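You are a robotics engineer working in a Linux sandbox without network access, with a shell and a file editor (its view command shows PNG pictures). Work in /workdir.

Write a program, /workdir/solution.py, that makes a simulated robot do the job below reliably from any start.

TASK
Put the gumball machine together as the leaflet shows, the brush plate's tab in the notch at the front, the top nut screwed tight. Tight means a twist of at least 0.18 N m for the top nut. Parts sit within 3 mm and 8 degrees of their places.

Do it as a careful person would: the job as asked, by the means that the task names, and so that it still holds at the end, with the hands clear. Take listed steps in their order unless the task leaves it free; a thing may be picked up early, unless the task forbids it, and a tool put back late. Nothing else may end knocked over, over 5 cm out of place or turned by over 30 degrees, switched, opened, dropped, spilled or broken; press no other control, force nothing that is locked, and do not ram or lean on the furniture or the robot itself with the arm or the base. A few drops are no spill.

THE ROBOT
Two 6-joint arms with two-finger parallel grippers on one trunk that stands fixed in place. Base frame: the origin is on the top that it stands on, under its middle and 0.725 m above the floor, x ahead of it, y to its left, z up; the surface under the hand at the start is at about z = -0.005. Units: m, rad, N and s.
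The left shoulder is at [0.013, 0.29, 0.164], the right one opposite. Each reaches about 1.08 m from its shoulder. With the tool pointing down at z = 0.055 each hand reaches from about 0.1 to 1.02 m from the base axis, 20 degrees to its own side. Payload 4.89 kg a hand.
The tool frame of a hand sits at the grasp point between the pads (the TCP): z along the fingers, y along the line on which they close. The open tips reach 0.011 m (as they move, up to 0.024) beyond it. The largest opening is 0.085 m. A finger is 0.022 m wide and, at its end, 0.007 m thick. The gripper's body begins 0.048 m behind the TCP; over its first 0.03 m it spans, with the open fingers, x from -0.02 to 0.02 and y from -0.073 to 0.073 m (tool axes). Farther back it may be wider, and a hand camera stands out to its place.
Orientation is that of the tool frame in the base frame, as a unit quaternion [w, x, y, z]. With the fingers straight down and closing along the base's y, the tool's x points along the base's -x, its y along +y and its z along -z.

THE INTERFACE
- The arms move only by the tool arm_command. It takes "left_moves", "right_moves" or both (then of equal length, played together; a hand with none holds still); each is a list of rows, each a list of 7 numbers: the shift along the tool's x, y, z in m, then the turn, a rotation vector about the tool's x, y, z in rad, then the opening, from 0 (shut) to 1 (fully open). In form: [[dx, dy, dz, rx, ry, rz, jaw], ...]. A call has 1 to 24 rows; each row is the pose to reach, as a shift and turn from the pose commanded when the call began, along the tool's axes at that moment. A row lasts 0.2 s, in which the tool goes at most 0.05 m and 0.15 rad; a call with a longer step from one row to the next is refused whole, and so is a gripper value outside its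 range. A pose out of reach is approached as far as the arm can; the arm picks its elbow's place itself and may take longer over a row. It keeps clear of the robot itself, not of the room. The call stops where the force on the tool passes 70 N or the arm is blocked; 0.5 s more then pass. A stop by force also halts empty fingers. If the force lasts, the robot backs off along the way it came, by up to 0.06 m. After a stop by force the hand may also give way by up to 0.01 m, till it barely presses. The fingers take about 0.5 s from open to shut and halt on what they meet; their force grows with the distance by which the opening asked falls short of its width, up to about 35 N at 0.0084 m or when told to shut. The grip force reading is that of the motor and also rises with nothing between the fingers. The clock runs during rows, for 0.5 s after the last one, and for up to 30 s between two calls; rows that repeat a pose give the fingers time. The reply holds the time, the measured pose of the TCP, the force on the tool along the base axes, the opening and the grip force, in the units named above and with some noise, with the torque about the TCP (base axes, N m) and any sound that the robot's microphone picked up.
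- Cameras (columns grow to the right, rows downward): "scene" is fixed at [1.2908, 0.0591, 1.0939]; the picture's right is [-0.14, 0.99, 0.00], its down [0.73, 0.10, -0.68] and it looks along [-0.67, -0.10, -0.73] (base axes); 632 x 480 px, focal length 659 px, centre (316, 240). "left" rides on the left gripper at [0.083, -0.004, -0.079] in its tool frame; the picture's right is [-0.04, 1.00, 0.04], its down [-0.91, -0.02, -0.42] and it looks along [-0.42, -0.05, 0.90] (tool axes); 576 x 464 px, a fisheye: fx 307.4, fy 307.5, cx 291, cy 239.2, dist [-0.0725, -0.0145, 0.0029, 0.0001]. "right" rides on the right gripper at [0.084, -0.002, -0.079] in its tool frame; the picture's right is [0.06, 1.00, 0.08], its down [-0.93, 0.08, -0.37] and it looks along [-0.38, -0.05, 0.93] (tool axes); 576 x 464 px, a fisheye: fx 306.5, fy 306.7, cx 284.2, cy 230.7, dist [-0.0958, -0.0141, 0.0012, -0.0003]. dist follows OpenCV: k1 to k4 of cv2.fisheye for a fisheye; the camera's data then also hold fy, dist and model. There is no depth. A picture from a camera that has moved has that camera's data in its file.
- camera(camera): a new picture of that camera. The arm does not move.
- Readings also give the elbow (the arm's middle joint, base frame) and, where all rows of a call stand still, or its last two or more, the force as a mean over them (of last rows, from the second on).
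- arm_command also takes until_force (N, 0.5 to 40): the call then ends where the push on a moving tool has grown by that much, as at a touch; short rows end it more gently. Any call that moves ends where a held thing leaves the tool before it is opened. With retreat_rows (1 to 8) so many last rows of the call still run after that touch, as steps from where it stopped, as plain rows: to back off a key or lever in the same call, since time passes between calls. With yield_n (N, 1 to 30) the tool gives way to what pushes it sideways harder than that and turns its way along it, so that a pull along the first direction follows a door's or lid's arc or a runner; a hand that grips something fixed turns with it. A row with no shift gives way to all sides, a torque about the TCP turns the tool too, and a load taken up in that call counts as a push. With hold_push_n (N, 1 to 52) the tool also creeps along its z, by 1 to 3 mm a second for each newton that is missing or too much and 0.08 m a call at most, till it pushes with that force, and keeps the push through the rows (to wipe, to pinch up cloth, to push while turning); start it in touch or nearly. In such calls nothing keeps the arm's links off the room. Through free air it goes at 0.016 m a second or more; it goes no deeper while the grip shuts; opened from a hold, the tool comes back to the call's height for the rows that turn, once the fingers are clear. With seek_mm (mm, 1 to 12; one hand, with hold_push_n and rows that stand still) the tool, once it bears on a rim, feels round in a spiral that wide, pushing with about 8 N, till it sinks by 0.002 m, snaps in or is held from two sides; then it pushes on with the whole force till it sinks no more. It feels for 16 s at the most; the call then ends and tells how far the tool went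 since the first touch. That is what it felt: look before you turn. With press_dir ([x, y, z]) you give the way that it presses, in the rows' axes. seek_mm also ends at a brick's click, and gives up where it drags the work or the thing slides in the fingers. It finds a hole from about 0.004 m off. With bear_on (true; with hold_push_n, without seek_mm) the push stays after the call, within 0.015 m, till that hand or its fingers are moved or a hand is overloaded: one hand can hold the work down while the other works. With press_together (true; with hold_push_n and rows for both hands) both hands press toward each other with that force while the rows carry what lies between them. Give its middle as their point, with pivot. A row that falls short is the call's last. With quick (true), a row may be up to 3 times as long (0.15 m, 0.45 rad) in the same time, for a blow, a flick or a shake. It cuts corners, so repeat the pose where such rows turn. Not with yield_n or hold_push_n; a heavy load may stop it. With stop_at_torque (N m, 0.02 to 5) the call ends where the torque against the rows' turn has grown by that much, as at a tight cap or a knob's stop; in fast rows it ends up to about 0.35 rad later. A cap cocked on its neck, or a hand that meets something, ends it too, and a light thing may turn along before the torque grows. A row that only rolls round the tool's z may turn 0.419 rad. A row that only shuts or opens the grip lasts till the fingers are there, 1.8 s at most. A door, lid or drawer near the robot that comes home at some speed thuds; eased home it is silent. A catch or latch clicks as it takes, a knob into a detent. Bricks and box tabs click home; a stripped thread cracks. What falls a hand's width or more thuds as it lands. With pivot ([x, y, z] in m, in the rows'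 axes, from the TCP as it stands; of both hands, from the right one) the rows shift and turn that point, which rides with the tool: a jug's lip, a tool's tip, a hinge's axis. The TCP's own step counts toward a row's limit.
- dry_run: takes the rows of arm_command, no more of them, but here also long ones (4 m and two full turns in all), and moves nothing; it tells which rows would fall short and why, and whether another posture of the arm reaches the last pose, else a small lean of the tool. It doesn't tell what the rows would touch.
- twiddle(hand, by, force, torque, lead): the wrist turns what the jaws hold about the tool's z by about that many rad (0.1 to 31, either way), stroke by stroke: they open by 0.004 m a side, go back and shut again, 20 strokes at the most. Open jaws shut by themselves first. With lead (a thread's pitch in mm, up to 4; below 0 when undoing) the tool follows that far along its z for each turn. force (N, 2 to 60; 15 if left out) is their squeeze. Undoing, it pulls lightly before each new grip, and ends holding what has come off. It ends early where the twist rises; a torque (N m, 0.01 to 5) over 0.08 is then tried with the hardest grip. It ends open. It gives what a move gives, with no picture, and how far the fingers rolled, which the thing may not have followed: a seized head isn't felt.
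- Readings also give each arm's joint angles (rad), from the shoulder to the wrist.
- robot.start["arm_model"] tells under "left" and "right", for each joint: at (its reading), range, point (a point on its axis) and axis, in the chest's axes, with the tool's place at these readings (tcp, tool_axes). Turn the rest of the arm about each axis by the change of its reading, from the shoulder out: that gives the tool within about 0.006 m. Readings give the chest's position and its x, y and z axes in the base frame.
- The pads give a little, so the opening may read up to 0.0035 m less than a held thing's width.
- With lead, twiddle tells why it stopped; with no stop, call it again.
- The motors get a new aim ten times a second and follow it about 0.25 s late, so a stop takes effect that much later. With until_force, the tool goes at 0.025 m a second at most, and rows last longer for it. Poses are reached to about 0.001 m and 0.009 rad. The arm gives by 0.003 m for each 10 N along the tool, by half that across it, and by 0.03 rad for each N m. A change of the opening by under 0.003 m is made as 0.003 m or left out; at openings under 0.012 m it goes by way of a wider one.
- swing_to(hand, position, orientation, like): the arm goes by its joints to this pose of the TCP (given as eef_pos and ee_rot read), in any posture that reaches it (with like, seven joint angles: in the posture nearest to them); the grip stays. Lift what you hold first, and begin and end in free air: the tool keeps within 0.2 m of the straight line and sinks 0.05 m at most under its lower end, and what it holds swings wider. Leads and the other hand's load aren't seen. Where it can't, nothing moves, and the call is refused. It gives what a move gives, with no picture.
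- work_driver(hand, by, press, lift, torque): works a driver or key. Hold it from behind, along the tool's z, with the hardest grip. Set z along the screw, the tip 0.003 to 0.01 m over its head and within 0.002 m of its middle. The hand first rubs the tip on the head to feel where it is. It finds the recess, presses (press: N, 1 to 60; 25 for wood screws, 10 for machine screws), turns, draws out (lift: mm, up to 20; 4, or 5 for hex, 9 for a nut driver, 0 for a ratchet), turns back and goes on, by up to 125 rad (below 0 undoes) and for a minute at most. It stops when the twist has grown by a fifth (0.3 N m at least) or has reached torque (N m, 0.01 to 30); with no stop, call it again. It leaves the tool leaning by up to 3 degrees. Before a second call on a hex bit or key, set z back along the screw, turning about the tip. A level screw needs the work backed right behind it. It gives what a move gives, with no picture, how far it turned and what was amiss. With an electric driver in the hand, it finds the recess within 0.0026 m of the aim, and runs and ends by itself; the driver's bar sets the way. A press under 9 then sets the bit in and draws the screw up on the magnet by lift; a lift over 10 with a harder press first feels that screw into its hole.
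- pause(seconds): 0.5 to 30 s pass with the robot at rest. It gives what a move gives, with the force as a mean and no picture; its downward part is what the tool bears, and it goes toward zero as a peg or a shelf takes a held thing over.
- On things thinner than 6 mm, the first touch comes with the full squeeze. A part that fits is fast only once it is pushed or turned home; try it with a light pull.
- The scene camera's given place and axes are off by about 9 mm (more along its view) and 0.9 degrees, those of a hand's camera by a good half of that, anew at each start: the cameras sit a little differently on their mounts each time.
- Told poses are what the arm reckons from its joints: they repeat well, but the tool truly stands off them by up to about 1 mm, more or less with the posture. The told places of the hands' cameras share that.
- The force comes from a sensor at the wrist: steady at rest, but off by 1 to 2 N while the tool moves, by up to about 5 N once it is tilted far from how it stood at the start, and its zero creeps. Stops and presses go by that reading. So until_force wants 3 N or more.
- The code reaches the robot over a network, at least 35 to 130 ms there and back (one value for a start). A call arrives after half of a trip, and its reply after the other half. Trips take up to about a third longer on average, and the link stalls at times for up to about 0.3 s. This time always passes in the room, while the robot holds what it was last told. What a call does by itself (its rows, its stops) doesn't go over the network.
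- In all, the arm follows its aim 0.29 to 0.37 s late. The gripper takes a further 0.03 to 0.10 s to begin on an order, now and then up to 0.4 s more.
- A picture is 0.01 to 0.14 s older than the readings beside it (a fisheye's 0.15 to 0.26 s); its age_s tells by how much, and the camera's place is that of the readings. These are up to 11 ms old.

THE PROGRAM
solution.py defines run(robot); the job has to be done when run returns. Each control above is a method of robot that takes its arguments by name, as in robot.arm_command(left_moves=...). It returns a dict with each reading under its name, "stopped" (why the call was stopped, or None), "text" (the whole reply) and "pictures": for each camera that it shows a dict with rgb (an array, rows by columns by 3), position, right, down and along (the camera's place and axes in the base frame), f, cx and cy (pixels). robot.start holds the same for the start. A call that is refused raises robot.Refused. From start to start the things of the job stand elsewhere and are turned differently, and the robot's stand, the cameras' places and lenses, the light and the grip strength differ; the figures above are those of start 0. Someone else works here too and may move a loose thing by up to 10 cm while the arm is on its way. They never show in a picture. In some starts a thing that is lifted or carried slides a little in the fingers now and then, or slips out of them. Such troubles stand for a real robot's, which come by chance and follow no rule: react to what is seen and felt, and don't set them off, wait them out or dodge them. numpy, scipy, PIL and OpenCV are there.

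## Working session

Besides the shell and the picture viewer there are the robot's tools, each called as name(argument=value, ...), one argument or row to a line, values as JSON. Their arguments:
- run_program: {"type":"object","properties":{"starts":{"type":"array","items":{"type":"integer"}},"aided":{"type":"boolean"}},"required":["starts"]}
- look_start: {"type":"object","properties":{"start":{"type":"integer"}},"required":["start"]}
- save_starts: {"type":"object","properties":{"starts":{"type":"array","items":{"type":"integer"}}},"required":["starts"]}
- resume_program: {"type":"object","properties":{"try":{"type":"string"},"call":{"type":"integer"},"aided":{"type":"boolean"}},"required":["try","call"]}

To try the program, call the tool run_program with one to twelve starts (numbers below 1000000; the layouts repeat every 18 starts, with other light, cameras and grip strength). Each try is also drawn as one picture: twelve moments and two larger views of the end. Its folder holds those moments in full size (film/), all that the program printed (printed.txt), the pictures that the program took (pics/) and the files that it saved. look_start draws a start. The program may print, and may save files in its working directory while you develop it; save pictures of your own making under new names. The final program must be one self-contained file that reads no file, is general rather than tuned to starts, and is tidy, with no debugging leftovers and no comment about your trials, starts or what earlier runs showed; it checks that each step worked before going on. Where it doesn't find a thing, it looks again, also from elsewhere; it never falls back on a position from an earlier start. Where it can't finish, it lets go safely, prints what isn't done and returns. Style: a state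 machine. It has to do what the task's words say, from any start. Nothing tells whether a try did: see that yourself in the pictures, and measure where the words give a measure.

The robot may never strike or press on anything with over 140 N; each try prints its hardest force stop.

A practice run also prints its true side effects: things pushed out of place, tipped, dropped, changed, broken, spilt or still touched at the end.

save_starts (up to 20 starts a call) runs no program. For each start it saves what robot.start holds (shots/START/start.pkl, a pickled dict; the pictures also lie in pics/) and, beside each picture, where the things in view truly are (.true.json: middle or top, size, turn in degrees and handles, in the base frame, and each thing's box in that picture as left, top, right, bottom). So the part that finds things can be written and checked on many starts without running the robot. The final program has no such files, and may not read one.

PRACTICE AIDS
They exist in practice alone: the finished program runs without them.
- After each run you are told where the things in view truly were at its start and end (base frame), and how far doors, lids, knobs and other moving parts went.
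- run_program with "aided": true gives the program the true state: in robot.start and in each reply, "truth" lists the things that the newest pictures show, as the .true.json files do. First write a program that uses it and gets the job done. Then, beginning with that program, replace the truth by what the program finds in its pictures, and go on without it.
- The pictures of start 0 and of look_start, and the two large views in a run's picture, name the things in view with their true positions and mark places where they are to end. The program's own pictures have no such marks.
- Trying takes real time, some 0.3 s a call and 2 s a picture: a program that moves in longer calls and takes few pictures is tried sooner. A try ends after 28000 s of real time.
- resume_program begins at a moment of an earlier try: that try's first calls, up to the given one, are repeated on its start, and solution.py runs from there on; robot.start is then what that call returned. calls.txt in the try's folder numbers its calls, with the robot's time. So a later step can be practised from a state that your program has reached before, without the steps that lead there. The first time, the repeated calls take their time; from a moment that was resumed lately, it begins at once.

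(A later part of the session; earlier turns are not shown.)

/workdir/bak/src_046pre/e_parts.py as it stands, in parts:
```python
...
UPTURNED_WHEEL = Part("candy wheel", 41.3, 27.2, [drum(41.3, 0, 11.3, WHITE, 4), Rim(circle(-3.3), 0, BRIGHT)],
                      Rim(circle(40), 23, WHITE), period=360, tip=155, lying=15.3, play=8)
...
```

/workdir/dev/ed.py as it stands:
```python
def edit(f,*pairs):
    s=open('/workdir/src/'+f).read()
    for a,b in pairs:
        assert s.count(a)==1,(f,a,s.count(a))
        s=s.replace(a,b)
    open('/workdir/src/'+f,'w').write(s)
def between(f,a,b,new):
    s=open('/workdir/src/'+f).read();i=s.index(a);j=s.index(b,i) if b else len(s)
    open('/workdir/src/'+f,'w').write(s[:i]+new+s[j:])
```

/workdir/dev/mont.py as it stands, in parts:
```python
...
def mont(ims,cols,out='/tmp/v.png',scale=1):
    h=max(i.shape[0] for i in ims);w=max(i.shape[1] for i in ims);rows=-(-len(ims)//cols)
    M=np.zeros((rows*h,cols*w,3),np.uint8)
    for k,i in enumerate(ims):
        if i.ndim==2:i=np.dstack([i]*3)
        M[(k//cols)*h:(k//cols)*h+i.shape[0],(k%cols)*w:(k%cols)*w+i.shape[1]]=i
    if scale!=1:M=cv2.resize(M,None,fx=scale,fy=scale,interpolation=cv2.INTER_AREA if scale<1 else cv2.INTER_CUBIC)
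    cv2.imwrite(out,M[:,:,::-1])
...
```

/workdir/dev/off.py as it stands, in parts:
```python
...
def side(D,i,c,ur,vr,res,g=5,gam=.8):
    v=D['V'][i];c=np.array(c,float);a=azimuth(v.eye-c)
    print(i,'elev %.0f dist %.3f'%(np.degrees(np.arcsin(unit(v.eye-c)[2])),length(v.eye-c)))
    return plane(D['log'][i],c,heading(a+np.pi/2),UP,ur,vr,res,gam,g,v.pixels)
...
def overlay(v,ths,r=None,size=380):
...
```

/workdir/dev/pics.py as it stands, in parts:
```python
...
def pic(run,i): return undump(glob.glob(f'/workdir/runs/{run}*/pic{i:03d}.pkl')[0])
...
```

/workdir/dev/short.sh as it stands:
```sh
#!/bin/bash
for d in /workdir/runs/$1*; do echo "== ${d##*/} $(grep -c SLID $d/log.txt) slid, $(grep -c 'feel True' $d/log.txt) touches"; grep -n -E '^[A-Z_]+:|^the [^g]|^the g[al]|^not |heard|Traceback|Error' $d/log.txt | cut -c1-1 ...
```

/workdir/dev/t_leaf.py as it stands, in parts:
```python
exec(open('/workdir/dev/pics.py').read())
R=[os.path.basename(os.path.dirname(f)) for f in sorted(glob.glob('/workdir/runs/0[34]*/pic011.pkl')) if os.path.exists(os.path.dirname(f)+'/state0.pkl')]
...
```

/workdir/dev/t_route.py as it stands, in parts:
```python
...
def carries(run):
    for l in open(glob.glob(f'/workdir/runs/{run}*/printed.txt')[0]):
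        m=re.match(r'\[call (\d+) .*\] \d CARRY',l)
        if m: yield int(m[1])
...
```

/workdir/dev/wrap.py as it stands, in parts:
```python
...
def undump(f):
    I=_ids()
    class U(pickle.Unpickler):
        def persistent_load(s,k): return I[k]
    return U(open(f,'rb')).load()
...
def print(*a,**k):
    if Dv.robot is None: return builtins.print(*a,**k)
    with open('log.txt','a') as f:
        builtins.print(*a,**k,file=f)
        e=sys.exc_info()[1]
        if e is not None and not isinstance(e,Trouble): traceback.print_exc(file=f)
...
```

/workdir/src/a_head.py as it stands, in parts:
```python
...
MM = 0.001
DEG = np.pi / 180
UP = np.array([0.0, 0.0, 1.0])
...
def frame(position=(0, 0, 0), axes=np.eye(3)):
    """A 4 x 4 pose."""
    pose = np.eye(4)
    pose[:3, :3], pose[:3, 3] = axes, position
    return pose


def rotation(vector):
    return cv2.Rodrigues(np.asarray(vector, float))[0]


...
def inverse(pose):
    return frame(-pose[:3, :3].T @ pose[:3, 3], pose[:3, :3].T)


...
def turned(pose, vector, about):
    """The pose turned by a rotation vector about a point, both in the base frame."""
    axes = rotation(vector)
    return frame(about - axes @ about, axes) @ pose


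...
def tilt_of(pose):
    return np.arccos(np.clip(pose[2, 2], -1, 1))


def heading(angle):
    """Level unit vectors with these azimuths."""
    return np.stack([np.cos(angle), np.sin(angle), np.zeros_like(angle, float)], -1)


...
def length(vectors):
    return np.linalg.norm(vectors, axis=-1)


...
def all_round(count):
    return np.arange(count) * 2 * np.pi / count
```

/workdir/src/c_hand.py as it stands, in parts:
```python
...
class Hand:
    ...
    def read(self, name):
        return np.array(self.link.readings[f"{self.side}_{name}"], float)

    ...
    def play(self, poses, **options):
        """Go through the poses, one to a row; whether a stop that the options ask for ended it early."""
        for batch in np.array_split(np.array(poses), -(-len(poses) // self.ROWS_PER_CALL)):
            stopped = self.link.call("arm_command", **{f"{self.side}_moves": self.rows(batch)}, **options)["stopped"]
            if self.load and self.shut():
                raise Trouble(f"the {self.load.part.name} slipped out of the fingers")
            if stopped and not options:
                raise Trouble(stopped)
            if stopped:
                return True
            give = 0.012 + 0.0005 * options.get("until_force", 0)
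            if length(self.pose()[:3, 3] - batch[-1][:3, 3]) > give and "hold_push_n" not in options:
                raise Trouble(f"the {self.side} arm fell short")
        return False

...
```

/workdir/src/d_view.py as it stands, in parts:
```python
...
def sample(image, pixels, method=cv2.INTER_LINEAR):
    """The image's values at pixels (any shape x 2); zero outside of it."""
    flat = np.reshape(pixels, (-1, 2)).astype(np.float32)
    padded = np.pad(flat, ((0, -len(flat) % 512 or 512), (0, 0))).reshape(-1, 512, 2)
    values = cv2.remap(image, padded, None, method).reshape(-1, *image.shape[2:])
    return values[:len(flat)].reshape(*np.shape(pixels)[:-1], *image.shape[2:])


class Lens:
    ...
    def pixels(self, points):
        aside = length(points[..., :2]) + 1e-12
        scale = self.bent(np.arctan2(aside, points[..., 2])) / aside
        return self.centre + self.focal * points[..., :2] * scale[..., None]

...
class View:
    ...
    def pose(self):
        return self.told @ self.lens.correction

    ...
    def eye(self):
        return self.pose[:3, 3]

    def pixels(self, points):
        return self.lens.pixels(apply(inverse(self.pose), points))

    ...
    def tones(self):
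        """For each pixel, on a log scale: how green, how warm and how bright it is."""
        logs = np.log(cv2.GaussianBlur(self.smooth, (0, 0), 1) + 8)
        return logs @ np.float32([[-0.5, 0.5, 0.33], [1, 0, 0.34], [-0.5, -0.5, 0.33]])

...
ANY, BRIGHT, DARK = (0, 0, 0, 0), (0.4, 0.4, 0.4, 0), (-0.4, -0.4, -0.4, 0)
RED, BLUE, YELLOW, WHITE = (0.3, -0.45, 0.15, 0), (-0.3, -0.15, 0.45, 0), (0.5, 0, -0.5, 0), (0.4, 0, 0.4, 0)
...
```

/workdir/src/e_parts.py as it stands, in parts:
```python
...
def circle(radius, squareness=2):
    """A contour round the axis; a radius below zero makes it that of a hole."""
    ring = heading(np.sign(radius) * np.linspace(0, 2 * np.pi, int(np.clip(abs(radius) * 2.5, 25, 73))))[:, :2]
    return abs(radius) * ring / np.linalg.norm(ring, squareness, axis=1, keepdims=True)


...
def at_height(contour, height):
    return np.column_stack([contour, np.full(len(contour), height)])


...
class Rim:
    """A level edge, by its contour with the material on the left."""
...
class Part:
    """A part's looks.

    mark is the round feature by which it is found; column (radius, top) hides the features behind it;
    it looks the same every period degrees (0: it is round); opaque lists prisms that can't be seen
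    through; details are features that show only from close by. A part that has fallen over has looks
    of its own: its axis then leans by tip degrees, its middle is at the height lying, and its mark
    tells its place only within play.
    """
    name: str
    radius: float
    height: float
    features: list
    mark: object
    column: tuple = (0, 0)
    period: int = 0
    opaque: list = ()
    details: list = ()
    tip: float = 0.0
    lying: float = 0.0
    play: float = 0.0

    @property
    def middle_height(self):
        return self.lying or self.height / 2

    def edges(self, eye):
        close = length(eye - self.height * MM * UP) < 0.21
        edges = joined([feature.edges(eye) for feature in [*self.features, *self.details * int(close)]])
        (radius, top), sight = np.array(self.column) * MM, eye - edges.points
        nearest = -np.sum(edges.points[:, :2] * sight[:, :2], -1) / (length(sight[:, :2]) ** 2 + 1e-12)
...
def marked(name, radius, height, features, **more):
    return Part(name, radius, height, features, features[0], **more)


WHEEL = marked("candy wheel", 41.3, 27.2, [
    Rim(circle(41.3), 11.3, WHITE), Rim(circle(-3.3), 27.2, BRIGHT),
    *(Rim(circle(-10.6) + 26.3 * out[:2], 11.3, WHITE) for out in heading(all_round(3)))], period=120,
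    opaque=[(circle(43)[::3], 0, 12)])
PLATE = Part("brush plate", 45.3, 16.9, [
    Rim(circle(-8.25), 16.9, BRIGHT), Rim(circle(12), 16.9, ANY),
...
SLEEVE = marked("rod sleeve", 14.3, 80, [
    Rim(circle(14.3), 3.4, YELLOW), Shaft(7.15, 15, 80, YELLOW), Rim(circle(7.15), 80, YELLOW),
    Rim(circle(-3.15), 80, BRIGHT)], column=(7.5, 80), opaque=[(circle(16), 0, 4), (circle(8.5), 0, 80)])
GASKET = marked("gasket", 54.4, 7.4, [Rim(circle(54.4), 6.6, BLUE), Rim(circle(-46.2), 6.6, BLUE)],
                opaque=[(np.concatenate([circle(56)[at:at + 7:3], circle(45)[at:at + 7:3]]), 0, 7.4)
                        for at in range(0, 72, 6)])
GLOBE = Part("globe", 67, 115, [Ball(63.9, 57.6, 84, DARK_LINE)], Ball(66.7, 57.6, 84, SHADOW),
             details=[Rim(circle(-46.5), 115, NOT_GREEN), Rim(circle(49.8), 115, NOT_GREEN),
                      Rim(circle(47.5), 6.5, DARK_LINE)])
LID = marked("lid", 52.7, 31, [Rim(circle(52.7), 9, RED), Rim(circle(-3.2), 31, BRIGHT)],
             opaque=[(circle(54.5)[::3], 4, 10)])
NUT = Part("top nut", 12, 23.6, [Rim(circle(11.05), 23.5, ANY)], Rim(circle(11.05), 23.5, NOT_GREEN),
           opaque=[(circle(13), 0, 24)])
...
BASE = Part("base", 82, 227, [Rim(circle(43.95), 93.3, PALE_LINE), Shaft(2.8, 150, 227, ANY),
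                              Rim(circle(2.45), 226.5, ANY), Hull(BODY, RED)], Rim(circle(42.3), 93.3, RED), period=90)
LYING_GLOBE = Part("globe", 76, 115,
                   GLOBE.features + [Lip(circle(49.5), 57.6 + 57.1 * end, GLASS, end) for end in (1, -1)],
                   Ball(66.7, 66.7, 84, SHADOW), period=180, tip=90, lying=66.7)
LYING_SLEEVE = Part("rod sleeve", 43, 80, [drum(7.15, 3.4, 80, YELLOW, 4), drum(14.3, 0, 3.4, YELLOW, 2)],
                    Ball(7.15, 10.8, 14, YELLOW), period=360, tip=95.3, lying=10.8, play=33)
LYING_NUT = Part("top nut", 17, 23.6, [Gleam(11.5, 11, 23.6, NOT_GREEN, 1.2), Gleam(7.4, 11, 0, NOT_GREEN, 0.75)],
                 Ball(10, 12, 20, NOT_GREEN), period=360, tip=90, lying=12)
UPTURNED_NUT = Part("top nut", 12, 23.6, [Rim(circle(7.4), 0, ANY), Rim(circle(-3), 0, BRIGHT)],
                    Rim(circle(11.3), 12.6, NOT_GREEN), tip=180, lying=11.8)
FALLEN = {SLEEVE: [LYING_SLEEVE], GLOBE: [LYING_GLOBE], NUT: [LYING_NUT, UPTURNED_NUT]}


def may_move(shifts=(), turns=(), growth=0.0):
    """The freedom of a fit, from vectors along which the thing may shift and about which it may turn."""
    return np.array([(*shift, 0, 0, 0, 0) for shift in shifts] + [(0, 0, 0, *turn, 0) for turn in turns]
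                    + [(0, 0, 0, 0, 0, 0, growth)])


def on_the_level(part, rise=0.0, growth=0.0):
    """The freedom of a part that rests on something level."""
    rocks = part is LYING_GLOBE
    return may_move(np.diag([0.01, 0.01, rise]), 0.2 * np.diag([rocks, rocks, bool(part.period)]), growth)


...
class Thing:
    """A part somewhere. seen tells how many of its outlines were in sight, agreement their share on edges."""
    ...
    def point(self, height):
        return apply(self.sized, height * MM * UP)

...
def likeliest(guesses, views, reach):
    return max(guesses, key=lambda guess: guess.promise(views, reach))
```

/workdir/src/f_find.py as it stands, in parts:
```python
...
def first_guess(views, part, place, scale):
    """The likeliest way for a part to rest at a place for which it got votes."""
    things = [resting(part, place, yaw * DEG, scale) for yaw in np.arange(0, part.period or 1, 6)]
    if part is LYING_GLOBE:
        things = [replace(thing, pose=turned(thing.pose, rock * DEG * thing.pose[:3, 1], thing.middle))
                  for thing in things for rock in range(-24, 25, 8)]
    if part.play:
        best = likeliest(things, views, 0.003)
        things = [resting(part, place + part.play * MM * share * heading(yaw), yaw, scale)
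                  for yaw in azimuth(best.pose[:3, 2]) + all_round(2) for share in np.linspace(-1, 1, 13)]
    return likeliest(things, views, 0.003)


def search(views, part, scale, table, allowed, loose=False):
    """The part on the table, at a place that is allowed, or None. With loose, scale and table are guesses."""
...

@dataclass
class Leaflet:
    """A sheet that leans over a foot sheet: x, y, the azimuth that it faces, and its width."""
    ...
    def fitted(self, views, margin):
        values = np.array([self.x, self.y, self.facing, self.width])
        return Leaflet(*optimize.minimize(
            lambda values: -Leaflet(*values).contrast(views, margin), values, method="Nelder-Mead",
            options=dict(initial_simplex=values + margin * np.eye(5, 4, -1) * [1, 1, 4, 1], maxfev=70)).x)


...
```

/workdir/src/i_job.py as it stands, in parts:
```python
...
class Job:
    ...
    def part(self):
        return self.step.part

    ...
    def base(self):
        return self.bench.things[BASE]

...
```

run_program(
  starts=[216,217,218,219,220,221,222,225,226,227,229,230],
  aided=true,
)

```text
start 216: the program ran to its end; ended at 227 s after 105 calls; force stops 0; side effects: none; picture: runs/048_start216/film.png
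truly, at the start (base frame, m): candy wheel middle [0.52, -0.192, 0.009], turned 179.0 degrees; brush plate middle [0.373, 0.004, 0.003], turned 74.0 degrees; rod sleeve middle [0.24, -0.238, 0.036], turned -81.0 degrees; gasket middle [0.639, -0.306, -0.001], turned -49.0 degrees; globe middle [0.166, 0.175, 0.053], turned -151.0 degrees; gumball machine lid middle [0.489, -0.347, 0.011], turned -23.0 degrees; top nut middle [0.21, -0.124, 0.007], turned 105.0 degrees; leaflet middle [0.356, -0.508, 0.123], turned 146.0 degrees; gumball machine base middle [0.324, -0.137, 0.111], turned -175.0 degrees
truly, at the end (base frame, m): candy wheel middle [0.146, 0.096, 0.031], turned -174.0 degrees; brush plate middle [0.05, -0.27, 0.001], turned -85.0 degrees; rod sleeve middle [0.24, -0.238, 0.036], turned -81.0 degrees; gasket middle [0.424, -0.225, 0.006], turned -32.0 degrees; globe middle [0.165, 0.178, 0.053], turned -152.0 degrees; gumball machine lid middle [0.489, -0.347, 0.011], turned -23.0 degrees; top nut middle [0.21, -0.124, 0.007], turned 105.0 degrees; gumball machine base middle [0.324, -0.137, 0.111], turned -175.0 degrees; leaflet middle [0.356, -0.508, 0.123], turned 146.0 degrees; scrap tray middle [-0.124, 0.207, 0.006], turned 142.0 degrees; thumb nut middle [-0.186, 0.091, 0.008], turned 42.0 degrees; thumb nut middle [-0.223, 0.131, 0.008], turned 89.0 degrees

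start 217: the program ran to its end; ended at 254 s after 106 calls; force stops 0; side effects: gum wheel was dropped, not set down; gum brush was dropped, not set down; picture: runs/048_start217/film.png
truly, at the start (base frame, m): candy wheel middle [0.226, -0.279, 0.009], turned 146.0 degrees; brush plate middle [0.273, -0.051, 0.004], turned 157.0 degrees; rod sleeve middle [0.496, -0.221, 0.037], turned 144.0 degrees; gasket middle [0.762, -0.349, -0.001], turned 98.0 degrees; globe middle [0.175, 0.133, 0.056], turned 65.0 degrees; gumball machine lid middle [0.462, -0.427, 0.011], turned 150.0 degrees; top nut middle [0.147, -0.052, 0.007], turned 162.0 degrees; leaflet middle [0.337, -0.601, 0.118], turned 130.0 degrees; gumball machine base middle [0.345, -0.166, 0.116], turned 121.0 degrees
truly, at the end (base frame, m):

start 218: the program ran to its end; ended at 1124 s after 447 calls; force stops 0; side effects: gum brush was dropped, not set down; gum wheel was dropped, not set down; picture: runs/048_start218/film.png
truly, at the start (base frame, m): candy wheel middle [0.556, -0.26, 0.014], turned 133.0 degrees; brush plate middle [0.311, -0.02, 0.008], turned -138.0 degrees; rod sleeve middle [0.516, -0.037, 0.043], turned -104.0 degrees; gasket middle [0.782, -0.4, 0.003], turned 8.0 degrees; globe middle [0.165, 0.069, 0.062], turned -151.0 degrees; gumball machine lid middle [0.503, -0.401, 0.016], turned 33.0 degrees; top nut middle [0.267, -0.283, 0.012], turned -42.0 degrees; leaflet middle [0.361, -0.572, 0.131], turned 146.0 degrees; gumball machine base middle [0.381, -0.187, 0.124], turned 163.0 degrees
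truly, at the end (base frame, m): candy wheel middle [0.273, 0.029, 0.014], turned -145.0 degrees; brush plate middle [0.492, -0.151, 0.006], turned -50.0 degrees; rod sleeve middle [0.516, -0.037, 0.043], turned -104.0 degrees; gasket middle [0.106, 0.007, 0.056], turned -59.0 degrees; globe middle [0.165, 0.069, 0.062], turned -151.0 degrees; gumball machine lid middle [0.503, -0.401, 0.016], turned 33.0 degrees; top nut middle [0.267, -0.283, 0.012], turned -42.0 degrees; gumball machine base middle [0.381, -0.187, 0.124], turned 163.0 degrees; leaflet middle [0.361, -0.572, 0.131], turned 146.0 degrees

start 219: the program ran to its end; ended at 612 s after 256 calls; force stops 0; side effects: gum brush was dropped, not set down; gum wheel was dropped, not set down; picture: runs/048_start219/film.png
truly, at the start (base frame, m): candy wheel middle [0.448, -0.024, 0.009], turned 105.0 degrees; brush plate middle [0.268, -0.093, 0.004], turned 116.0 degrees; rod sleeve middle [0.361, -0.319, 0.036], turned 82.0 degrees; gasket middle [0.667, -0.366, -0.001], turned -10.0 degrees; globe middle [0.151, 0.087, 0.054], turned 31.0 degrees; gumball machine lid middle [0.563, -0.269, 0.011], turned 130.0 degrees; top nut middle [0.141, -0.203, 0.007], turned -49.0 degrees; leaflet middle [0.329, -0.608, 0.121], turned 141.0 degrees; gumball machine base middle [0.366, -0.188, 0.112], turned 162.0 degrees
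truly, at the end (base frame, m): candy wheel middle [0.415, -0.065, 0.01], turned -62.0 degrees; brush plate middle [0.42, -0.187, 0.081], turned 18.0 degrees; rod sleeve middle [0.361, -0.319, 0.036], turned 82.0 degrees; gasket middle [0.351, -0.162, 0.081], turned 17.0 degrees; globe middle [0.151, 0.087, 0.054], turned 31.0 degrees; gumball machine lid middle [0.563, -0.269, 0.011], turned 130.0 degrees; top nut middle [0.141, -0.203, 0.007], turned -49.0 degrees; gumball machine base middle [0.366, -0.188, 0.112], turned 162.0 degrees; leaflet middle [0.329, -0.608, 0.121], turned 141.0 degrees

start 220: the program ran to its end; ended at 256 s after 108 calls; force stops 0; side effects: gum brush was dropped, not set down; gum wheel was dropped, not set down; picture: runs/048_start220/film.png
truly, at the start (base frame, m): candy wheel middle [0.716, -0.394, 0.008], turned -66.0 degrees; brush plate middle [0.785, -0.167, 0.003], turned -48.0 degrees; rod sleeve middle [0.495, -0.259, 0.036], turned -133.0 degrees; gasket middle [0.699, -0.649, -0.002], turned 154.0 degrees; globe middle [0.542, 0.045, 0.054], turned -3.0 degrees; gumball machine lid middle [0.555, -0.48, 0.01], turned -31.0 degrees; top nut middle [0.689, -0.059, 0.006], turned 88.0 degrees; gumball machine base middle [0.63, -0.251, 0.113], turned 41.0 degrees; thumb nut middle [0.503, 0.286, 0.007], turned -40.0 degrees
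truly, at the end (base frame, m): candy wheel middle [0.893, -0.24, 0.008], turned -77.0 degrees; brush plate middle [0.824, 0.048, 0.003], turned 72.0 degrees; rod sleeve middle [0.495, -0.259, 0.036], turned -133.0 degrees; gasket middle [0.614, -0.213, 0.082], turned -165.0 degrees; globe middle [0.542, 0.045, 0.054], turned -3.0 degrees; gumball machine lid middle [0.555, -0.48, 0.01], turned -31.0 degrees; top nut middle [0.689, -0.059, 0.006], turned 88.0 degrees; gumball machine base middle [0.63, -0.251, 0.113], turned 41.0 degrees

start 221: the program ran to its end; ended at 258 s after 111 calls; force stops 0; side effects: none; picture: runs/048_start221/film.png
truly, at the start (base frame, m): candy wheel middle [0.668, -0.478, 0.012], turned 141.0 degrees; brush plate middle [0.293, -0.071, 0.007], turned 40.0 degrees; rod sleeve middle [0.536, 0.017, 0.038], turned 91.0 degrees; gasket middle [0.685, -0.123, 0.002], turned -39.0 degrees; globe middle [0.151, 0.11, 0.056], turned 91.0 degrees; gumball machine lid middle [0.537, -0.339, 0.014], turned 11.0 degrees; top nut middle [0.251, -0.171, 0.01], turned 138.0 degrees; leaflet middle [0.376, -0.553, 0.137], turned 146.0 degrees; gumball machine base middle [0.393, -0.158, 0.111], turned 164.0 degrees
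truly, at the end (base frame, m): candy wheel middle [0.592, -0.332, 0.027], turned 166.0 degrees; brush plate middle [0.399, -0.154, 0.094], turned 117.0 degrees; rod sleeve middle [0.536, 0.017, 0.038], turned 91.0 degrees; gasket middle [0.39, -0.164, 0.085], turned -41.0 degrees; globe middle [0.151, 0.11, 0.056], turned 91.0 degrees; gumball machine lid middle [0.538, -0.34, 0.014], turned 12.0 degrees; top nut middle [0.251, -0.171, 0.01], turned 138.0 degrees; gumball machine base middle [0.393, -0.158, 0.111], turned 164.0 degrees; leaflet middle [0.376, -0.553, 0.137], turned 146.0 degrees

start 222: the program ran to its end; ended at 222 s after 99 calls; force stops 0; side effects: none; picture: runs/048_start222/film.png
truly, at the start (base frame, m): candy wheel middle [0.766, -0.24, 0.008], turned 168.0 degrees; brush plate middle [0.643, 0.028, 0.003], turned -16.0 degrees; rod sleeve middle [0.778, -0.092, 0.034], turned 170.0 degrees; gasket middle [0.573, -0.559, -0.002], turned 88.0 degrees; globe middle [0.666, 0.158, 0.052], turned -12.0 degrees; gumball machine lid middle [0.606, -0.377, 0.01], turned 14.0 degrees; top nut middle [0.443, -0.095, 0.006], turned 174.0 degrees; gumball machine base middle [0.623, -0.177, 0.108], turned 103.0 degrees; leaflet middle [0.291, -0.401, 0.123], turned 91.0 degrees; thumb nut middle [0.512, 0.372, 0.008], turned -56.0 degrees; scrap tray middle [0.664, 0.387, 0.006], turned 75.0 degrees; thumb nut middle [0.523, 0.438, 0.008], turned 44.0 degrees
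truly, at the end (base frame, m): candy wheel middle [0.466, -0.211, 0.008], turned -27.0 degrees; brush plate middle [0.694, -0.251, 0.003], turned 77.0 degrees; rod sleeve middle [0.802, -0.072, 0.034], turned -170.0 degrees; gasket middle [0.75, -0.138, -0.002], turned 99.0 degrees; globe middle [0.666, 0.158, 0.052], turned -12.0 degrees; gumball machine lid middle [0.606, -0.377, 0.01], turned 14.0 degrees; top nut middle [0.443, -0.095, 0.006], turned 174.0 degrees; gumball machine base middle [0.623, -0.177, 0.108], turned 103.0 degrees; leaflet middle [0.291, -0.401, 0.123], turned 91.0 degrees

start 225: the program ran to its end; ended at 231 s after 104 calls; force stops 0; side effects: gum wheel was dropped, not set down; gum brush was dropped, not set down; picture: runs/048_start225/film.png
truly, at the start (base frame, m): candy wheel middle [0.321, -0.019, 0.006], turned -38.0 degrees; brush plate middle [0.539, -0.08, 0.0], turned 128.0 degrees; rod sleeve middle [0.531, -0.503, 0.035], turned 107.0 degrees; gasket middle [0.701, -0.483, -0.005], turned 106.0 degrees; globe middle [0.203, 0.046, 0.054], turned 154.0 degrees; gumball machine lid middle [0.552, -0.335, 0.008], turned -60.0 degrees; top nut middle [0.26, -0.27, 0.004], turned 37.0 degrees; leaflet middle [0.394, -0.552, 0.118], turned 133.0 degrees; gumball machine base middle [0.408, -0.214, 0.115], turned 140.0 degrees
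truly, at the end (base frame, m): candy wheel middle [0.189, -0.383, 0.006], turned -151.0 degrees; brush plate middle [0.397, -0.249, 0.084], turned -146.0 degrees; rod sleeve middle [0.531, -0.503, 0.035], turned 107.0 degrees; gasket middle [0.418, -0.231, 0.099], turned 133.0 degrees; globe middle [0.203, 0.046, 0.054], turned 154.0 degrees; gumball machine lid middle [0.552, -0.335, 0.008], turned -60.0 degrees; top nut middle [0.26, -0.27, 0.004], turned 37.0 degrees; gumball machine base middle [0.408, -0.214, 0.115], turned 140.0 degrees; leaflet middle [0.394, -0.554, 0.118], turned 134.0 degrees

start 226: the program ran to its end; ended at 481 s after 206 calls; force stops 0; side effects: gum brush was dropped, not set down; gum wheel was dropped, not set down; picture: runs/048_start226/film.png
truly, at the start (base frame, m): candy wheel middle [0.824, -0.325, 0.015], turned -128.0 degrees; brush plate middle [0.696, 0.003, 0.009], turned -176.0 degrees; rod sleeve middle [0.416, -0.477, 0.045], turned -154.0 degrees; gasket middle [0.637, -0.533, 0.004], turned -130.0 degrees; globe middle [0.738, 0.166, 0.065], turned 2.0 degrees; gumball machine lid middle [0.581, -0.351, 0.017], turned -46.0 degrees; top nut middle [0.466, 0.051, 0.013], turned -118.0 degrees; leaflet middle [0.274, -0.419, 0.135], turned 86.0 degrees; gumball machine base middle [0.623, -0.164, 0.129], turned 32.0 degrees
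truly, at the end (base frame, m):

start 227: the program ran to its end; ended at 432 s after 185 calls; force stops 0; side effects: gum brush was dropped, not set down; gum wheel was dropped, not set down; picture: runs/048_start227/film.png
truly, at the start (base frame, m): candy wheel middle [0.785, -0.389, 0.013], turned 82.0 degrees; brush plate middle [0.716, -0.132, 0.007], turned 140.0 degrees; rod sleeve middle [0.678, -0.449, 0.041], turned -48.0 degrees; gasket middle [0.583, -0.579, 0.002], turned -88.0 degrees; globe middle [0.623, 0.093, 0.06], turned 6.0 degrees; gumball machine lid middle [0.539, -0.447, 0.015], turned 3.0 degrees; top nut middle [0.619, -0.14, 0.011], turned 78.0 degrees; gumball machine base middle [0.598, -0.25, 0.121], turned 89.0 degrees; thumb nut middle [0.502, 0.285, 0.012], turned 11.0 degrees; scrap tray middle [0.679, 0.296, 0.011], turned 81.0 degrees; leaflet middle [0.288, -0.438, 0.133], turned 94.0 degrees; thumb nut middle [0.493, 0.355, 0.012], turned 18.0 degrees
truly, at the end (base frame, m): candy wheel middle [0.482, -0.177, 0.014], turned 23.0 degrees; brush plate middle [0.632, -0.245, 0.1], turned 112.0 degrees; rod sleeve middle [0.678, -0.449, 0.041], turned -48.0 degrees; gasket middle [0.453, -0.308, 0.002], turned 32.0 degrees; globe middle [0.623, 0.093, 0.06], turned 6.0 degrees; gumball machine lid middle [0.539, -0.447, 0.015], turned 3.0 degrees; top nut middle [0.678, -0.152, 0.011], turned 174.0 degrees; gumball machine base middle [0.598, -0.25, 0.121], turned 89.0 degrees; leaflet middle [0.288, -0.438, 0.133], turned 94.0 degrees

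start 229: the program ran to its end; ended at 233 s after 104 calls; force stops 0; side effects: none; picture: runs/048_start229/film.png
truly, at the start (base frame, m): candy wheel middle [0.84, -0.054, 0.011], turned -133.0 degrees; brush plate middle [0.806, 0.057, 0.006], turned -89.0 degrees; rod sleeve middle [0.821, -0.338, 0.037], turned 127.0 degrees; gasket middle [0.727, -0.433, 0.001], turned 24.0 degrees; globe middle [0.634, 0.244, 0.055], turned 49.0 degrees; gumball machine lid middle [0.613, -0.285, 0.013], turned -1.0 degrees; top nut middle [0.642, 0.066, 0.009], turned 135.0 degrees; leaflet middle [0.403, -0.401, 0.132], turned 92.0 degrees; thumb nut middle [0.438, 0.446, 0.011], turned 8.0 degrees; gumball machine base middle [0.653, -0.078, 0.111], turned 82.0 degrees; scrap tray middle [0.653, 0.456, 0.009], turned 71.0 degrees; thumb nut middle [0.449, 0.501, 0.011], turned -36.0 degrees
truly, at the end (base frame, m): candy wheel middle [0.54, -0.334, 0.012], turned -106.0 degrees; brush plate middle [0.942, -0.221, 0.006], turned 15.0 degrees; rod sleeve middle [0.821, -0.338, 0.037], turned 127.0 degrees; gasket middle [0.589, -0.116, 0.048], turned 110.0 degrees; globe middle [0.634, 0.244, 0.055], turned 49.0 degrees; gumball machine lid middle [0.613, -0.285, 0.013], turned -1.0 degrees; top nut middle [0.642, 0.066, 0.009], turned 135.0 degrees; gumball machine base middle [0.653, -0.078, 0.111], turned 82.0 degrees; leaflet middle [0.402, -0.402, 0.132], turned 92.0 degrees

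start 230: the program ran to its end; ended at 302 s after 137 calls; force stops 0; side effects: gum brush on the floor; gum wheel was dropped, not set down; gum brush was dropped, not set down; picture: runs/048_start230/film.png
truly, at the start (base frame, m): candy wheel middle [0.132, -0.277, 0.008], turned 150.0 degrees; brush plate middle [0.231, -0.104, 0.002], turned 4.0 degrees; rod sleeve middle [0.258, -0.392, 0.037], turned 134.0 degrees; gasket middle [0.413, -0.405, -0.003], turned 110.0 degrees; globe middle [0.175, 0.106, 0.056], turned 54.0 degrees; gumball machine lid middle [0.565, -0.251, 0.01], turned -44.0 degrees; top nut middle [0.149, -0.125, 0.006], turned 37.0 degrees; leaflet middle [0.272, -0.649, 0.132], turned 132.0 degrees; gumball machine base middle [0.321, -0.209, 0.118], turned 130.0 degrees
truly, at the end (base frame, m): candy wheel middle [0.409, -0.406, 0.008], turned 50.0 degrees; rod sleeve middle [0.258, -0.392, 0.037], turned 134.0 degrees; gasket middle [0.353, -0.21, 0.085], turned 124.0 degrees; globe middle [0.175, 0.106, 0.056], turned 54.0 degrees; gumball machine lid middle [0.565, -0.251, 0.01], turned -44.0 degrees; top nut middle [0.149, -0.125, 0.006], turned 37.0 degrees; gumball machine base middle [0.321, -0.209, 0.118], turned 130.0 degrees; scrap tray middle [-0.025, 0.219, 0.006], turned 130.0 degrees; leaflet middle [0.272, -0.649, 0.132], turned 132.0 degrees
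```

```bash
cd /workdir && grep -a DROPPED runs/048*/log.txt | sed 's|runs/048_start||; s|/log.txt:DROPPED||' | sort -k2,2 -s
```

```text
216 brush plate call 82 pic 24 from 69: off 310 az 110 z 8 tilt 156
217 brush plate call 82 pic 24 from 26: off 212 az -41 z 10 tilt 0
218 brush plate call 424 pic 138 from 111: off 133 az -52 z 7 tilt 156
219 brush plate call 79 pic 24 from 12: off 57 az -64 z 87 tilt 159
220 brush plate call 84 pic 24 from 43: off 375 az 105 z 12 tilt 0
221 brush plate call 83 pic 24 from 29: off 15 az -57 z 92 tilt 99
222 brush plate call 76 pic 23 from 83: off 106 az -57 z 11 tilt 0
225 brush plate call 80 pic 24 from 26: off 34 az -152 z 101 tilt 159
226 brush plate call 182 pic 49 from 74: off 572 az -162 z 10 tilt 0
227 brush plate call 160 pic 45 from 14: off 46 az 8 z 113 tilt 111
229 brush plate call 79 pic 24 from 96: off 330 az -18 z 9 tilt 0
216 candy wheel call 56 pic 18 from 6: off 307 az 31 z 39 tilt 117
217 candy wheel call 58 pic 18 from 36: off 179 az 123 z 15 tilt 0
218 candy wheel call 54 pic 18 from 9: off 240 az 48 z 20 tilt 5
219 candy wheel call 54 pic 18 from 93: off 143 az -3 z 14 tilt 156
220 candy wheel call 54 pic 18 from 94: off 283 az 50 z 17 tilt 0
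221 candy wheel call 55 pic 18 from 73: off 258 az -114 z 26 tilt 22
222 candy wheel call 54 pic 18 from 75: off 155 az 179 z 16 tilt 180
225 candy wheel call 56 pic 18 from 60: off 294 az 168 z 15 tilt 0
226 candy wheel call 135 pic 38 from 41: off 164 az -53 z 28 tilt 13
227 candy wheel call 82 pic 23 from 103: off 134 az 145 z 19 tilt 156
229 candy wheel call 55 pic 18 from 89: off 279 az -104 z 15 tilt 156
230 candy wheel call 59 pic 18 from 36: off 220 az -105 z 27 tilt 9
216 gasket call 105 pic 30 from 103: off 130 az -135 z 13 tilt 8
218 gasket call 447 pic 144 from 62: off 371 az 71 z 62 tilt 112
220 gasket call 108 pic 30 from 31: off 39 az 158 z 95 tilt 35
221 gasket call 111 pic 30 from 7: off 2 az 110 z 83 tilt 14
222 gasket call 99 pic 29 from 92: off 139 az 4 z 6 tilt 180
225 gasket call 104 pic 30 from 16: off 20 az -88 z 117 tilt 29
227 gasket call 185 pic 51 from 84: off 163 az -156 z 6 tilt 180
229 gasket call 104 pic 30 from 91: off 71 az -138 z 51 tilt 65
230 gasket call 137 pic 38 from 47: off 40 az -34 z 104 tilt 35
```

```bash
cd /workdir && grep -h -a "  ! " runs/04[1-7]*/log.txt | sed 's/[0-9.]\+/N/g' | sort | uniq -c; cat > /tmp/t.py <<'EOF'
exec(open('/workdir/dev/pics.py').read())
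for d in sorted(glob.glob('/workdir/runs/04[1245]*')):
    L=open(d+'/log.txt').read().split('\n');R=open(d+'/replies.txt').read()
    for i,l in enumerate(L):
        if 'slipped out' in l and re.match('[A-Z_]+:',l):
            c=int(re.search(r'call (\d+)',L[i+1])[1]);hand=[re.search(r'grip (\w+)',x)[1] for x in L[:i] if x.startswith('    grip')][-1]
            r=R[R.index(f'--- {c} '):];p=np.array(eval(re.search(hand+r'_eef_pos: (.*)',r)[1]))
            j=undump(f'{d}/state{c}.pkl')[0];o=p-j.base.position
            nxt=[x for x in L[i:] if x.startswith('    find') and 'False' not in x][:1]
            print(d[-12:],l[:l.index(' slipped')],'off %.0f z %.0f'%(length(o[:2])*1e3,o[2]*1e3),re.search(r"\('(.*?)\]",nxt[0])[1] if nxt else '',p[:2])
EOF
python /tmp/t.py
```

```text
     13     ! N heard: thud
      2     ! N heard: thud, thud
      8     ! N stopped in row N (left hand): the held thing left the tool; the commanded pose is now the measured one
     18     ! N stopped in row N (right hand): the held thing left the tool; the commanded pose is now the measured one
      4     ! N stopped: it turns too hard, or the strokes slip, at about N N mTraceback (most recent call last):
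  File "/tmp/t.py", line 8, in <module>
    j=undump(f'{d}/state{c}.pkl')[0];o=p-j.base.position
      ~~~~~~^^^^^^^^^^^^^^^^^^^^^
  File "<string>", line 17, in undump
FileNotFoundError: [Errno 2] No such file or directory: '/workdir/runs/041_start58/state68.pkl'
```

```bash
cd /workdir && sed -i "s|j=undump(f'{d}/state{c}.pkl')\[0\];o=p-j.base.position|o=p-undump(sorted(glob.glob(d+'/pic*.pkl'))[-1])['things'][BASE].position|" /tmp/t.py && python /tmp/t.py
```

```text
/041_start58 CARRY: the candy wheel off 283 z 76 0.96', 0.0, array([ 0.3494, -0.1498,  0.0069 [ 0.3585 -0.1534]
/041_start58 GRASP: the candy wheel off 293 z 78 1.00', 0.0, array([ 0.3411, -0.1428,  0.0069 [ 0.3532 -0.1403]
/041_start58 CARRY: the rod sleeve off 136 z 195 0.82', 0.0, array([ 0.4959, -0.2592,  0.0347 [ 0.4901 -0.2572]
/041_start58 CARRY: the rod sleeve off 132 z 345  [ 0.4951 -0.266 ]
/041_start82 CARRY: the brush plate off 368 z 425 0.92', 0.0, array([0.4703, 0.0991, 0.0079 [0.465  0.1759]
/041_start82 CARRY: the top nut off 246 z 190 0.60', 0.0, array([ 0.5282, -0.0142,  0.0117 [0.4677 0.0357]
044_start153 CARRY: the candy wheel off 163 z 312  [ 0.3432 -0.0685]
044_start154 CARRY: the candy wheel off 177 z 77 1.00', 0.0, array([ 0.4378, -0.0965,  0.0154 [ 0.4551 -0.0946]
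044_start154 CARRY: the top nut off 259 z 179 0.70', 180, array([ 0.4895, -0.1304,  0.0134 [0.4529 0.0395]
044_start154 SET_DOWN: the top nut off 153 z 150 0.78', 0.0, array([ 0.471 , -0.071 ,  0.0134 [ 0.4698 -0.1298]
044_start157 GRASP: the candy wheel off 197 z 54 0.97', 0.0, array([ 0.8393, -0.0612,  0.0087 [ 0.8413 -0.0418]
044_start157 RECOVER: the candy wheel off 194 z 78 0.98', 0.0, array([ 0.8415, -0.061 ,  0.0087 [ 0.8393 -0.049 ]
044_start157 GRASP: the candy wheel off 188 z 79 0.99', 0.0, array([ 0.8487, -0.062 ,  0.0087 [ 0.8355 -0.0716]
044_start161 GRASP: the lid off 147 z 86 0.83', 0.0, array([ 0.5548, -0.4057,  0.0127 [ 0.5619 -0.4147]
045_start163 CARRY: the candy wheel off 162 z 146 0.99', 0.0, array([ 0.2177, -0.2734,  0.0102 [ 0.2154 -0.2729]
045_start163 GRASP: the lid off 290 z 84 0.98', 0.0, array([ 0.4573, -0.4247,  0.0122 [ 0.469  -0.4287]
045_start164 CARRY: the candy wheel off 180 z 76 0.99', 0.0, array([ 0.5581, -0.2591,  0.0146 [ 0.5489 -0.2531]
045_start164 CARRY: the brush plate off 170 z 214 0.89', 0.0, array([ 0.3404, -0.0762,  0.0089 [ 0.3303 -0.0305]
045_start164 GRASP: the brush plate off 132 z 43 0.73', 0.0, array([ 0.3412, -0.0757,  0.0089 [ 0.3389 -0.0678]
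045_start166 CARRY: the rod sleeve off 138 z 131 0.74', 95.3, array([ 0.4362, -0.242 ,  0.0033 [ 0.4887 -0.258 ]
045_start180 CARRY: the lid off 183 z 84 0.99', 0.0, array([ 0.4596, -0.3085,  0.0087 [ 0.4453 -0.2818]
045_start185 CARRY: the candy wheel off 288 z 105 0.98', 0.0, array([ 0.6073, -0.4123,  0.0121 [ 0.584  -0.3771]
045_start185 AIM: the gasket off 111 z 279 0.83', 0.0, array([ 0.4757, -0.067 ,  0.0023 [ 0.5019 -0.1741]
045_start185 CARRY: the globe off 234 z 165 0.49', 90, array([ 0.2881, -0.1006,  0.0647 [0.2503 0.0235]
```

```bash
cd /workdir && sed -n 1,60p src/d_view.py | grep -n "def sample" -A8; grep -n "def sample" -A8 src/d_view.py; grep -n "^BRIGHT\|^WHITE\|^BLUE\|^RED\|ANY =" src/*.py; cat > /tmp/e.py <<'EOF'
exec(open('/workdir/dev/ed.py').read())
edit('e_parts.py', ('''WHEEL = marked("candy wheel", 41.3, 27.2, [
    Rim(circle(41.3), 11.3, WHITE), Rim(circle(-3.3), 27.2, BRIGHT),
    *(Rim(circle(-10.6) + 26.3 * out[:2], 11.3, WHITE) for out in heading(all_round(3)))], period=120,
    opaque=[(circle(43)[::3], 0, 12)])
''','''def wheel_face(height):
    holes = [circle(-10.6) + 26.3 * out[:2] for out in heading(all_round(3))]
    return [Rim(contour, height, WHITE) for contour in [circle(41.3), *holes]]


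WHEEL = marked("candy wheel", 41.3, 27.2, [*wheel_face(11.3), Rim(circle(-3.3), 27.2, BRIGHT)], period=120,
               opaque=[(circle(43)[::3], 0, 12)])
'''),('''FALLEN = {SLEEVE: [LYING_SLEEVE], GLOBE: [LYING_GLOBE], NUT: [LYING_NUT, UPTURNED_NUT]}
''','''UPTURNED_WHEEL = Part("candy wheel", 41.3, 27.2, [*wheel_face(0), Rim(circle(-3.3), 0, BRIGHT)],
                      Rim(circle(40.5), 25, WHITE), period=120, tip=180, lying=14.5, droop=24)
UPTURNED_LID = Part("lid", 52.7, 31, [Rim(circle(52.7), 0, RED)], Rim(circle(52), 30, RED), tip=180, lying=17, droop=26)
HANGING_GASKET = replace(GASKET)
FALLEN = {WHEEL: [UPTURNED_WHEEL], SLEEVE: [LYING_SLEEVE], GLOBE: [LYING_GLOBE], LID: [UPTURNED_LID],
          NUT: [LYING_NUT, UPTURNED_NUT]}
'''),('''    play: float = 0.0
''','''    play: float = 0.0
    droop: float = 0.0
'''),('''    tells its place only within play.
''','''    tells its place only within play. One that stands on its hub may droop to any side.
'''),('rocks = part is LYING_GLOBE','rocks = part is LYING_GLOBE or part.droop > 0'))
edit('f_find.py',('''    if part.play:
''','''    if part.droop:
        droops = part.droop * DEG * np.append(heading(all_round(16)), [0 * UP], 0)
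        best = likeliest([replace(thing, pose=turned(thing.pose, droop, thing.position))
                          for thing in things[::5] for droop in droops], views, 0.006)
        things = [replace(best, pose=best.pose @ inverse(things[0].pose) @ thing.pose) for thing in things]
        return likeliest(things, views, 0.006).fitted(views, on_the_level(part), 0.007)
    if part.play:
'''),('''@dataclass
class Leaflet:''','''def hanging_gasket(views, base):
    """The ring near the base, at any slant, that lies best on what is blue: the best guesses breed new ones."""
    gaps = [cv2.distanceTransform(np.uint8(view.tones[..., 1] > -0.25), cv2.DIST_L2, 3) for view in views]
    ring, random = at_height(circle(50.3)[3::3], 3.7) * base.scale * MM, np.random.default_rng(0)
    span = np.array([0.15, 0.15, 0.07, 1.3, 1.3, 0])
    guesses = np.append(base.point(60), 0 * UP) + span * random.uniform(-1, 1, (20000, 6))
    for spread in 0.75 ** np.arange(14):
        rings = guesses[:, None, :3] + ring @ Rotation.from_rotvec(-guesses[:, 3:]).as_matrix()
        misses = sum(np.minimum(sample(gap - 99, view.pixels(rings)) + 99, 3 + 40 * spread).mean(1)
                     for view, gap in zip(views, gaps))
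        best = guesses[np.argsort(misses)[:100]]
        guesses = np.repeat(best, 40, 0) + 0.12 * spread * span * random.normal(size=(4000, 6))
    thing = Thing(HANGING_GASKET, frame(best[0, :3], rotation(best[0, 3:])), base.scale)
    return thing.fitted(views, may_move(0.003 * np.eye(3), 0.05 * thing.pose[:3, :2].T), 0.002)


@dataclass
class Leaflet:'''))
EOF
python /tmp/e.py; rm -f /tmp/v.png; cat > /tmp/t.py <<'EOF'
exec(open('/workdir/dev/pics.py').read())
ims=[]
def tr(p,n): return [(t['centre'],t['tilt']) for t in p['readings'].get('truth',[]) if t['name']==n]
for s,i in ((216,30),(220,30),(221,30),(222,29),(225,30),(229,30),(230,38),(218,144)):
    P=[pic(f'048_start{s}',k) for k in (i-1,i)];V=[p['view'] for p in P];t0=time.time()
    t=hanging_gasket(V,P[1]['things'][BASE]);print(s,'%.2f %.1f'%(t.agreement,t.seen),t.middle,'%.0f'%(tilt_of(t.pose)/DEG),tr(P[1],'gasket'),'%.1fs'%(time.time()-t0))
    if s!=218: ims.append(overlay(V[1],t,size=300))
for run,i in (('048_start219',18),('048_start222',18),('048_start227',23)):
    P=[pic(run,k) for k in (i-1,i)];V=[p['view'] for p in P];t0=time.time()
    for L in (WHEEL,UPTURNED_WHEEL):
        t=search(V,L,P[1]['scale'],P[1]['table'],lambda p:True)
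        print(run,t and ('%.2f %.1f'%(t.agreement,t.seen),t.middle,'%.0f'%(tilt_of(t.pose)/DEG)),tr(P[1],'candy wheel'),'%.1fs'%(time.time()-t0))
    if t: ims+=[overlay(V[0],t,size=300)]
mont(ims,5,scale=.9)
EOF
python /tmp/t.py
```

```text
11:def sample(image, pixels, method=cv2.INTER_LINEAR):
12-    """The image's values at pixels (any shape x 2); zero outside of it."""
13-    flat = np.reshape(pixels, (-1, 2)).astype(np.float32)
14-    padded = np.pad(flat, ((0, -len(flat) % 512 or 512), (0, 0))).reshape(-1, 512, 2)
15-    values = cv2.remap(image, padded, None, method).reshape(-1, *image.shape[2:])
16-    return values[:len(flat)].reshape(*np.shape(pixels)[:-1], *image.shape[2:])
17-
18-
19-class Lens:
11:def sample(image, pixels, method=cv2.INTER_LINEAR):
12-    """The image's values at pixels (any shape x 2); zero outside of it."""
13-    flat = np.reshape(pixels, (-1, 2)).astype(np.float32)
14-    padded = np.pad(flat, ((0, -len(flat) % 512 or 512), (0, 0))).reshape(-1, 512, 2)
15-    values = cv2.remap(image, padded, None, method).reshape(-1, *image.shape[2:])
16-    return values[:len(flat)].reshape(*np.shape(pixels)[:-1], *image.shape[2:])
17-
18-
19-class Lens:
src/d_view.py:138:RED, BLUE, YELLOW, WHITE = (0.3, -0.45, 0.15, 0), (-0.3, -0.15, 0.45, 0), (0.5, 0, -0.5, 0), (0.4, 0, 0.4, 0)
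216 0.90 1.7 [ 0.4248 -0.2253  0.0042] 8 [([0.424, -0.225, 0.006], 8)] 0.4s
220 0.75 2.0 [ 0.6147 -0.2138  0.082 ] 35 [([0.614, -0.213, 0.082], 35)] 0.3s
221 0.72 2.0 [ 0.3904 -0.1647  0.0866] 14 [([0.39, -0.164, 0.085], 14)] 0.3s
222 0.93 1.8 [ 0.7513 -0.138  -0.0028] 1 [([0.75, -0.138, -0.002], 180)] 0.3s
225 0.76 2.0 [ 0.4186 -0.2304  0.0994] 29 [([0.418, -0.231, 0.099], 29)] 0.4s
229 0.42 2.0 [ 0.5915 -0.1159  0.0466] 68 [([0.589, -0.116, 0.048], 65)] 0.3s
230 0.67 2.0 [ 0.3518 -0.2108  0.0824] 31 [([0.353, -0.21, 0.085], 35)] 0.3s
218 0.33 1.0 [ 0.1349 -0.0125  0.0728] 76 [([0.106, 0.007, 0.056], 112)] 0.3s
048_start219 None [([0.415, -0.065, 0.01], 156)] 1.0s
048_start219 ('0.93 1.6', array([ 0.4165, -0.0655,  0.0127]), '155') [([0.415, -0.065, 0.01], 156)] 6.6s
048_start222 None [([0.466, -0.211, 0.008], 180)] 0.9s
048_start222 ('0.97 2.0', array([ 0.466 , -0.2103,  0.007 ]), '180') [([0.466, -0.211, 0.008], 180)] 4.8s
048_start227 None [([0.491, -0.179, 0.014], 156)] 0.9s
048_start227 ('0.90 1.6', array([ 0.49  , -0.1798,  0.0135]), '156') [([0.491, -0.179, 0.014], 156)] 5.8s
```

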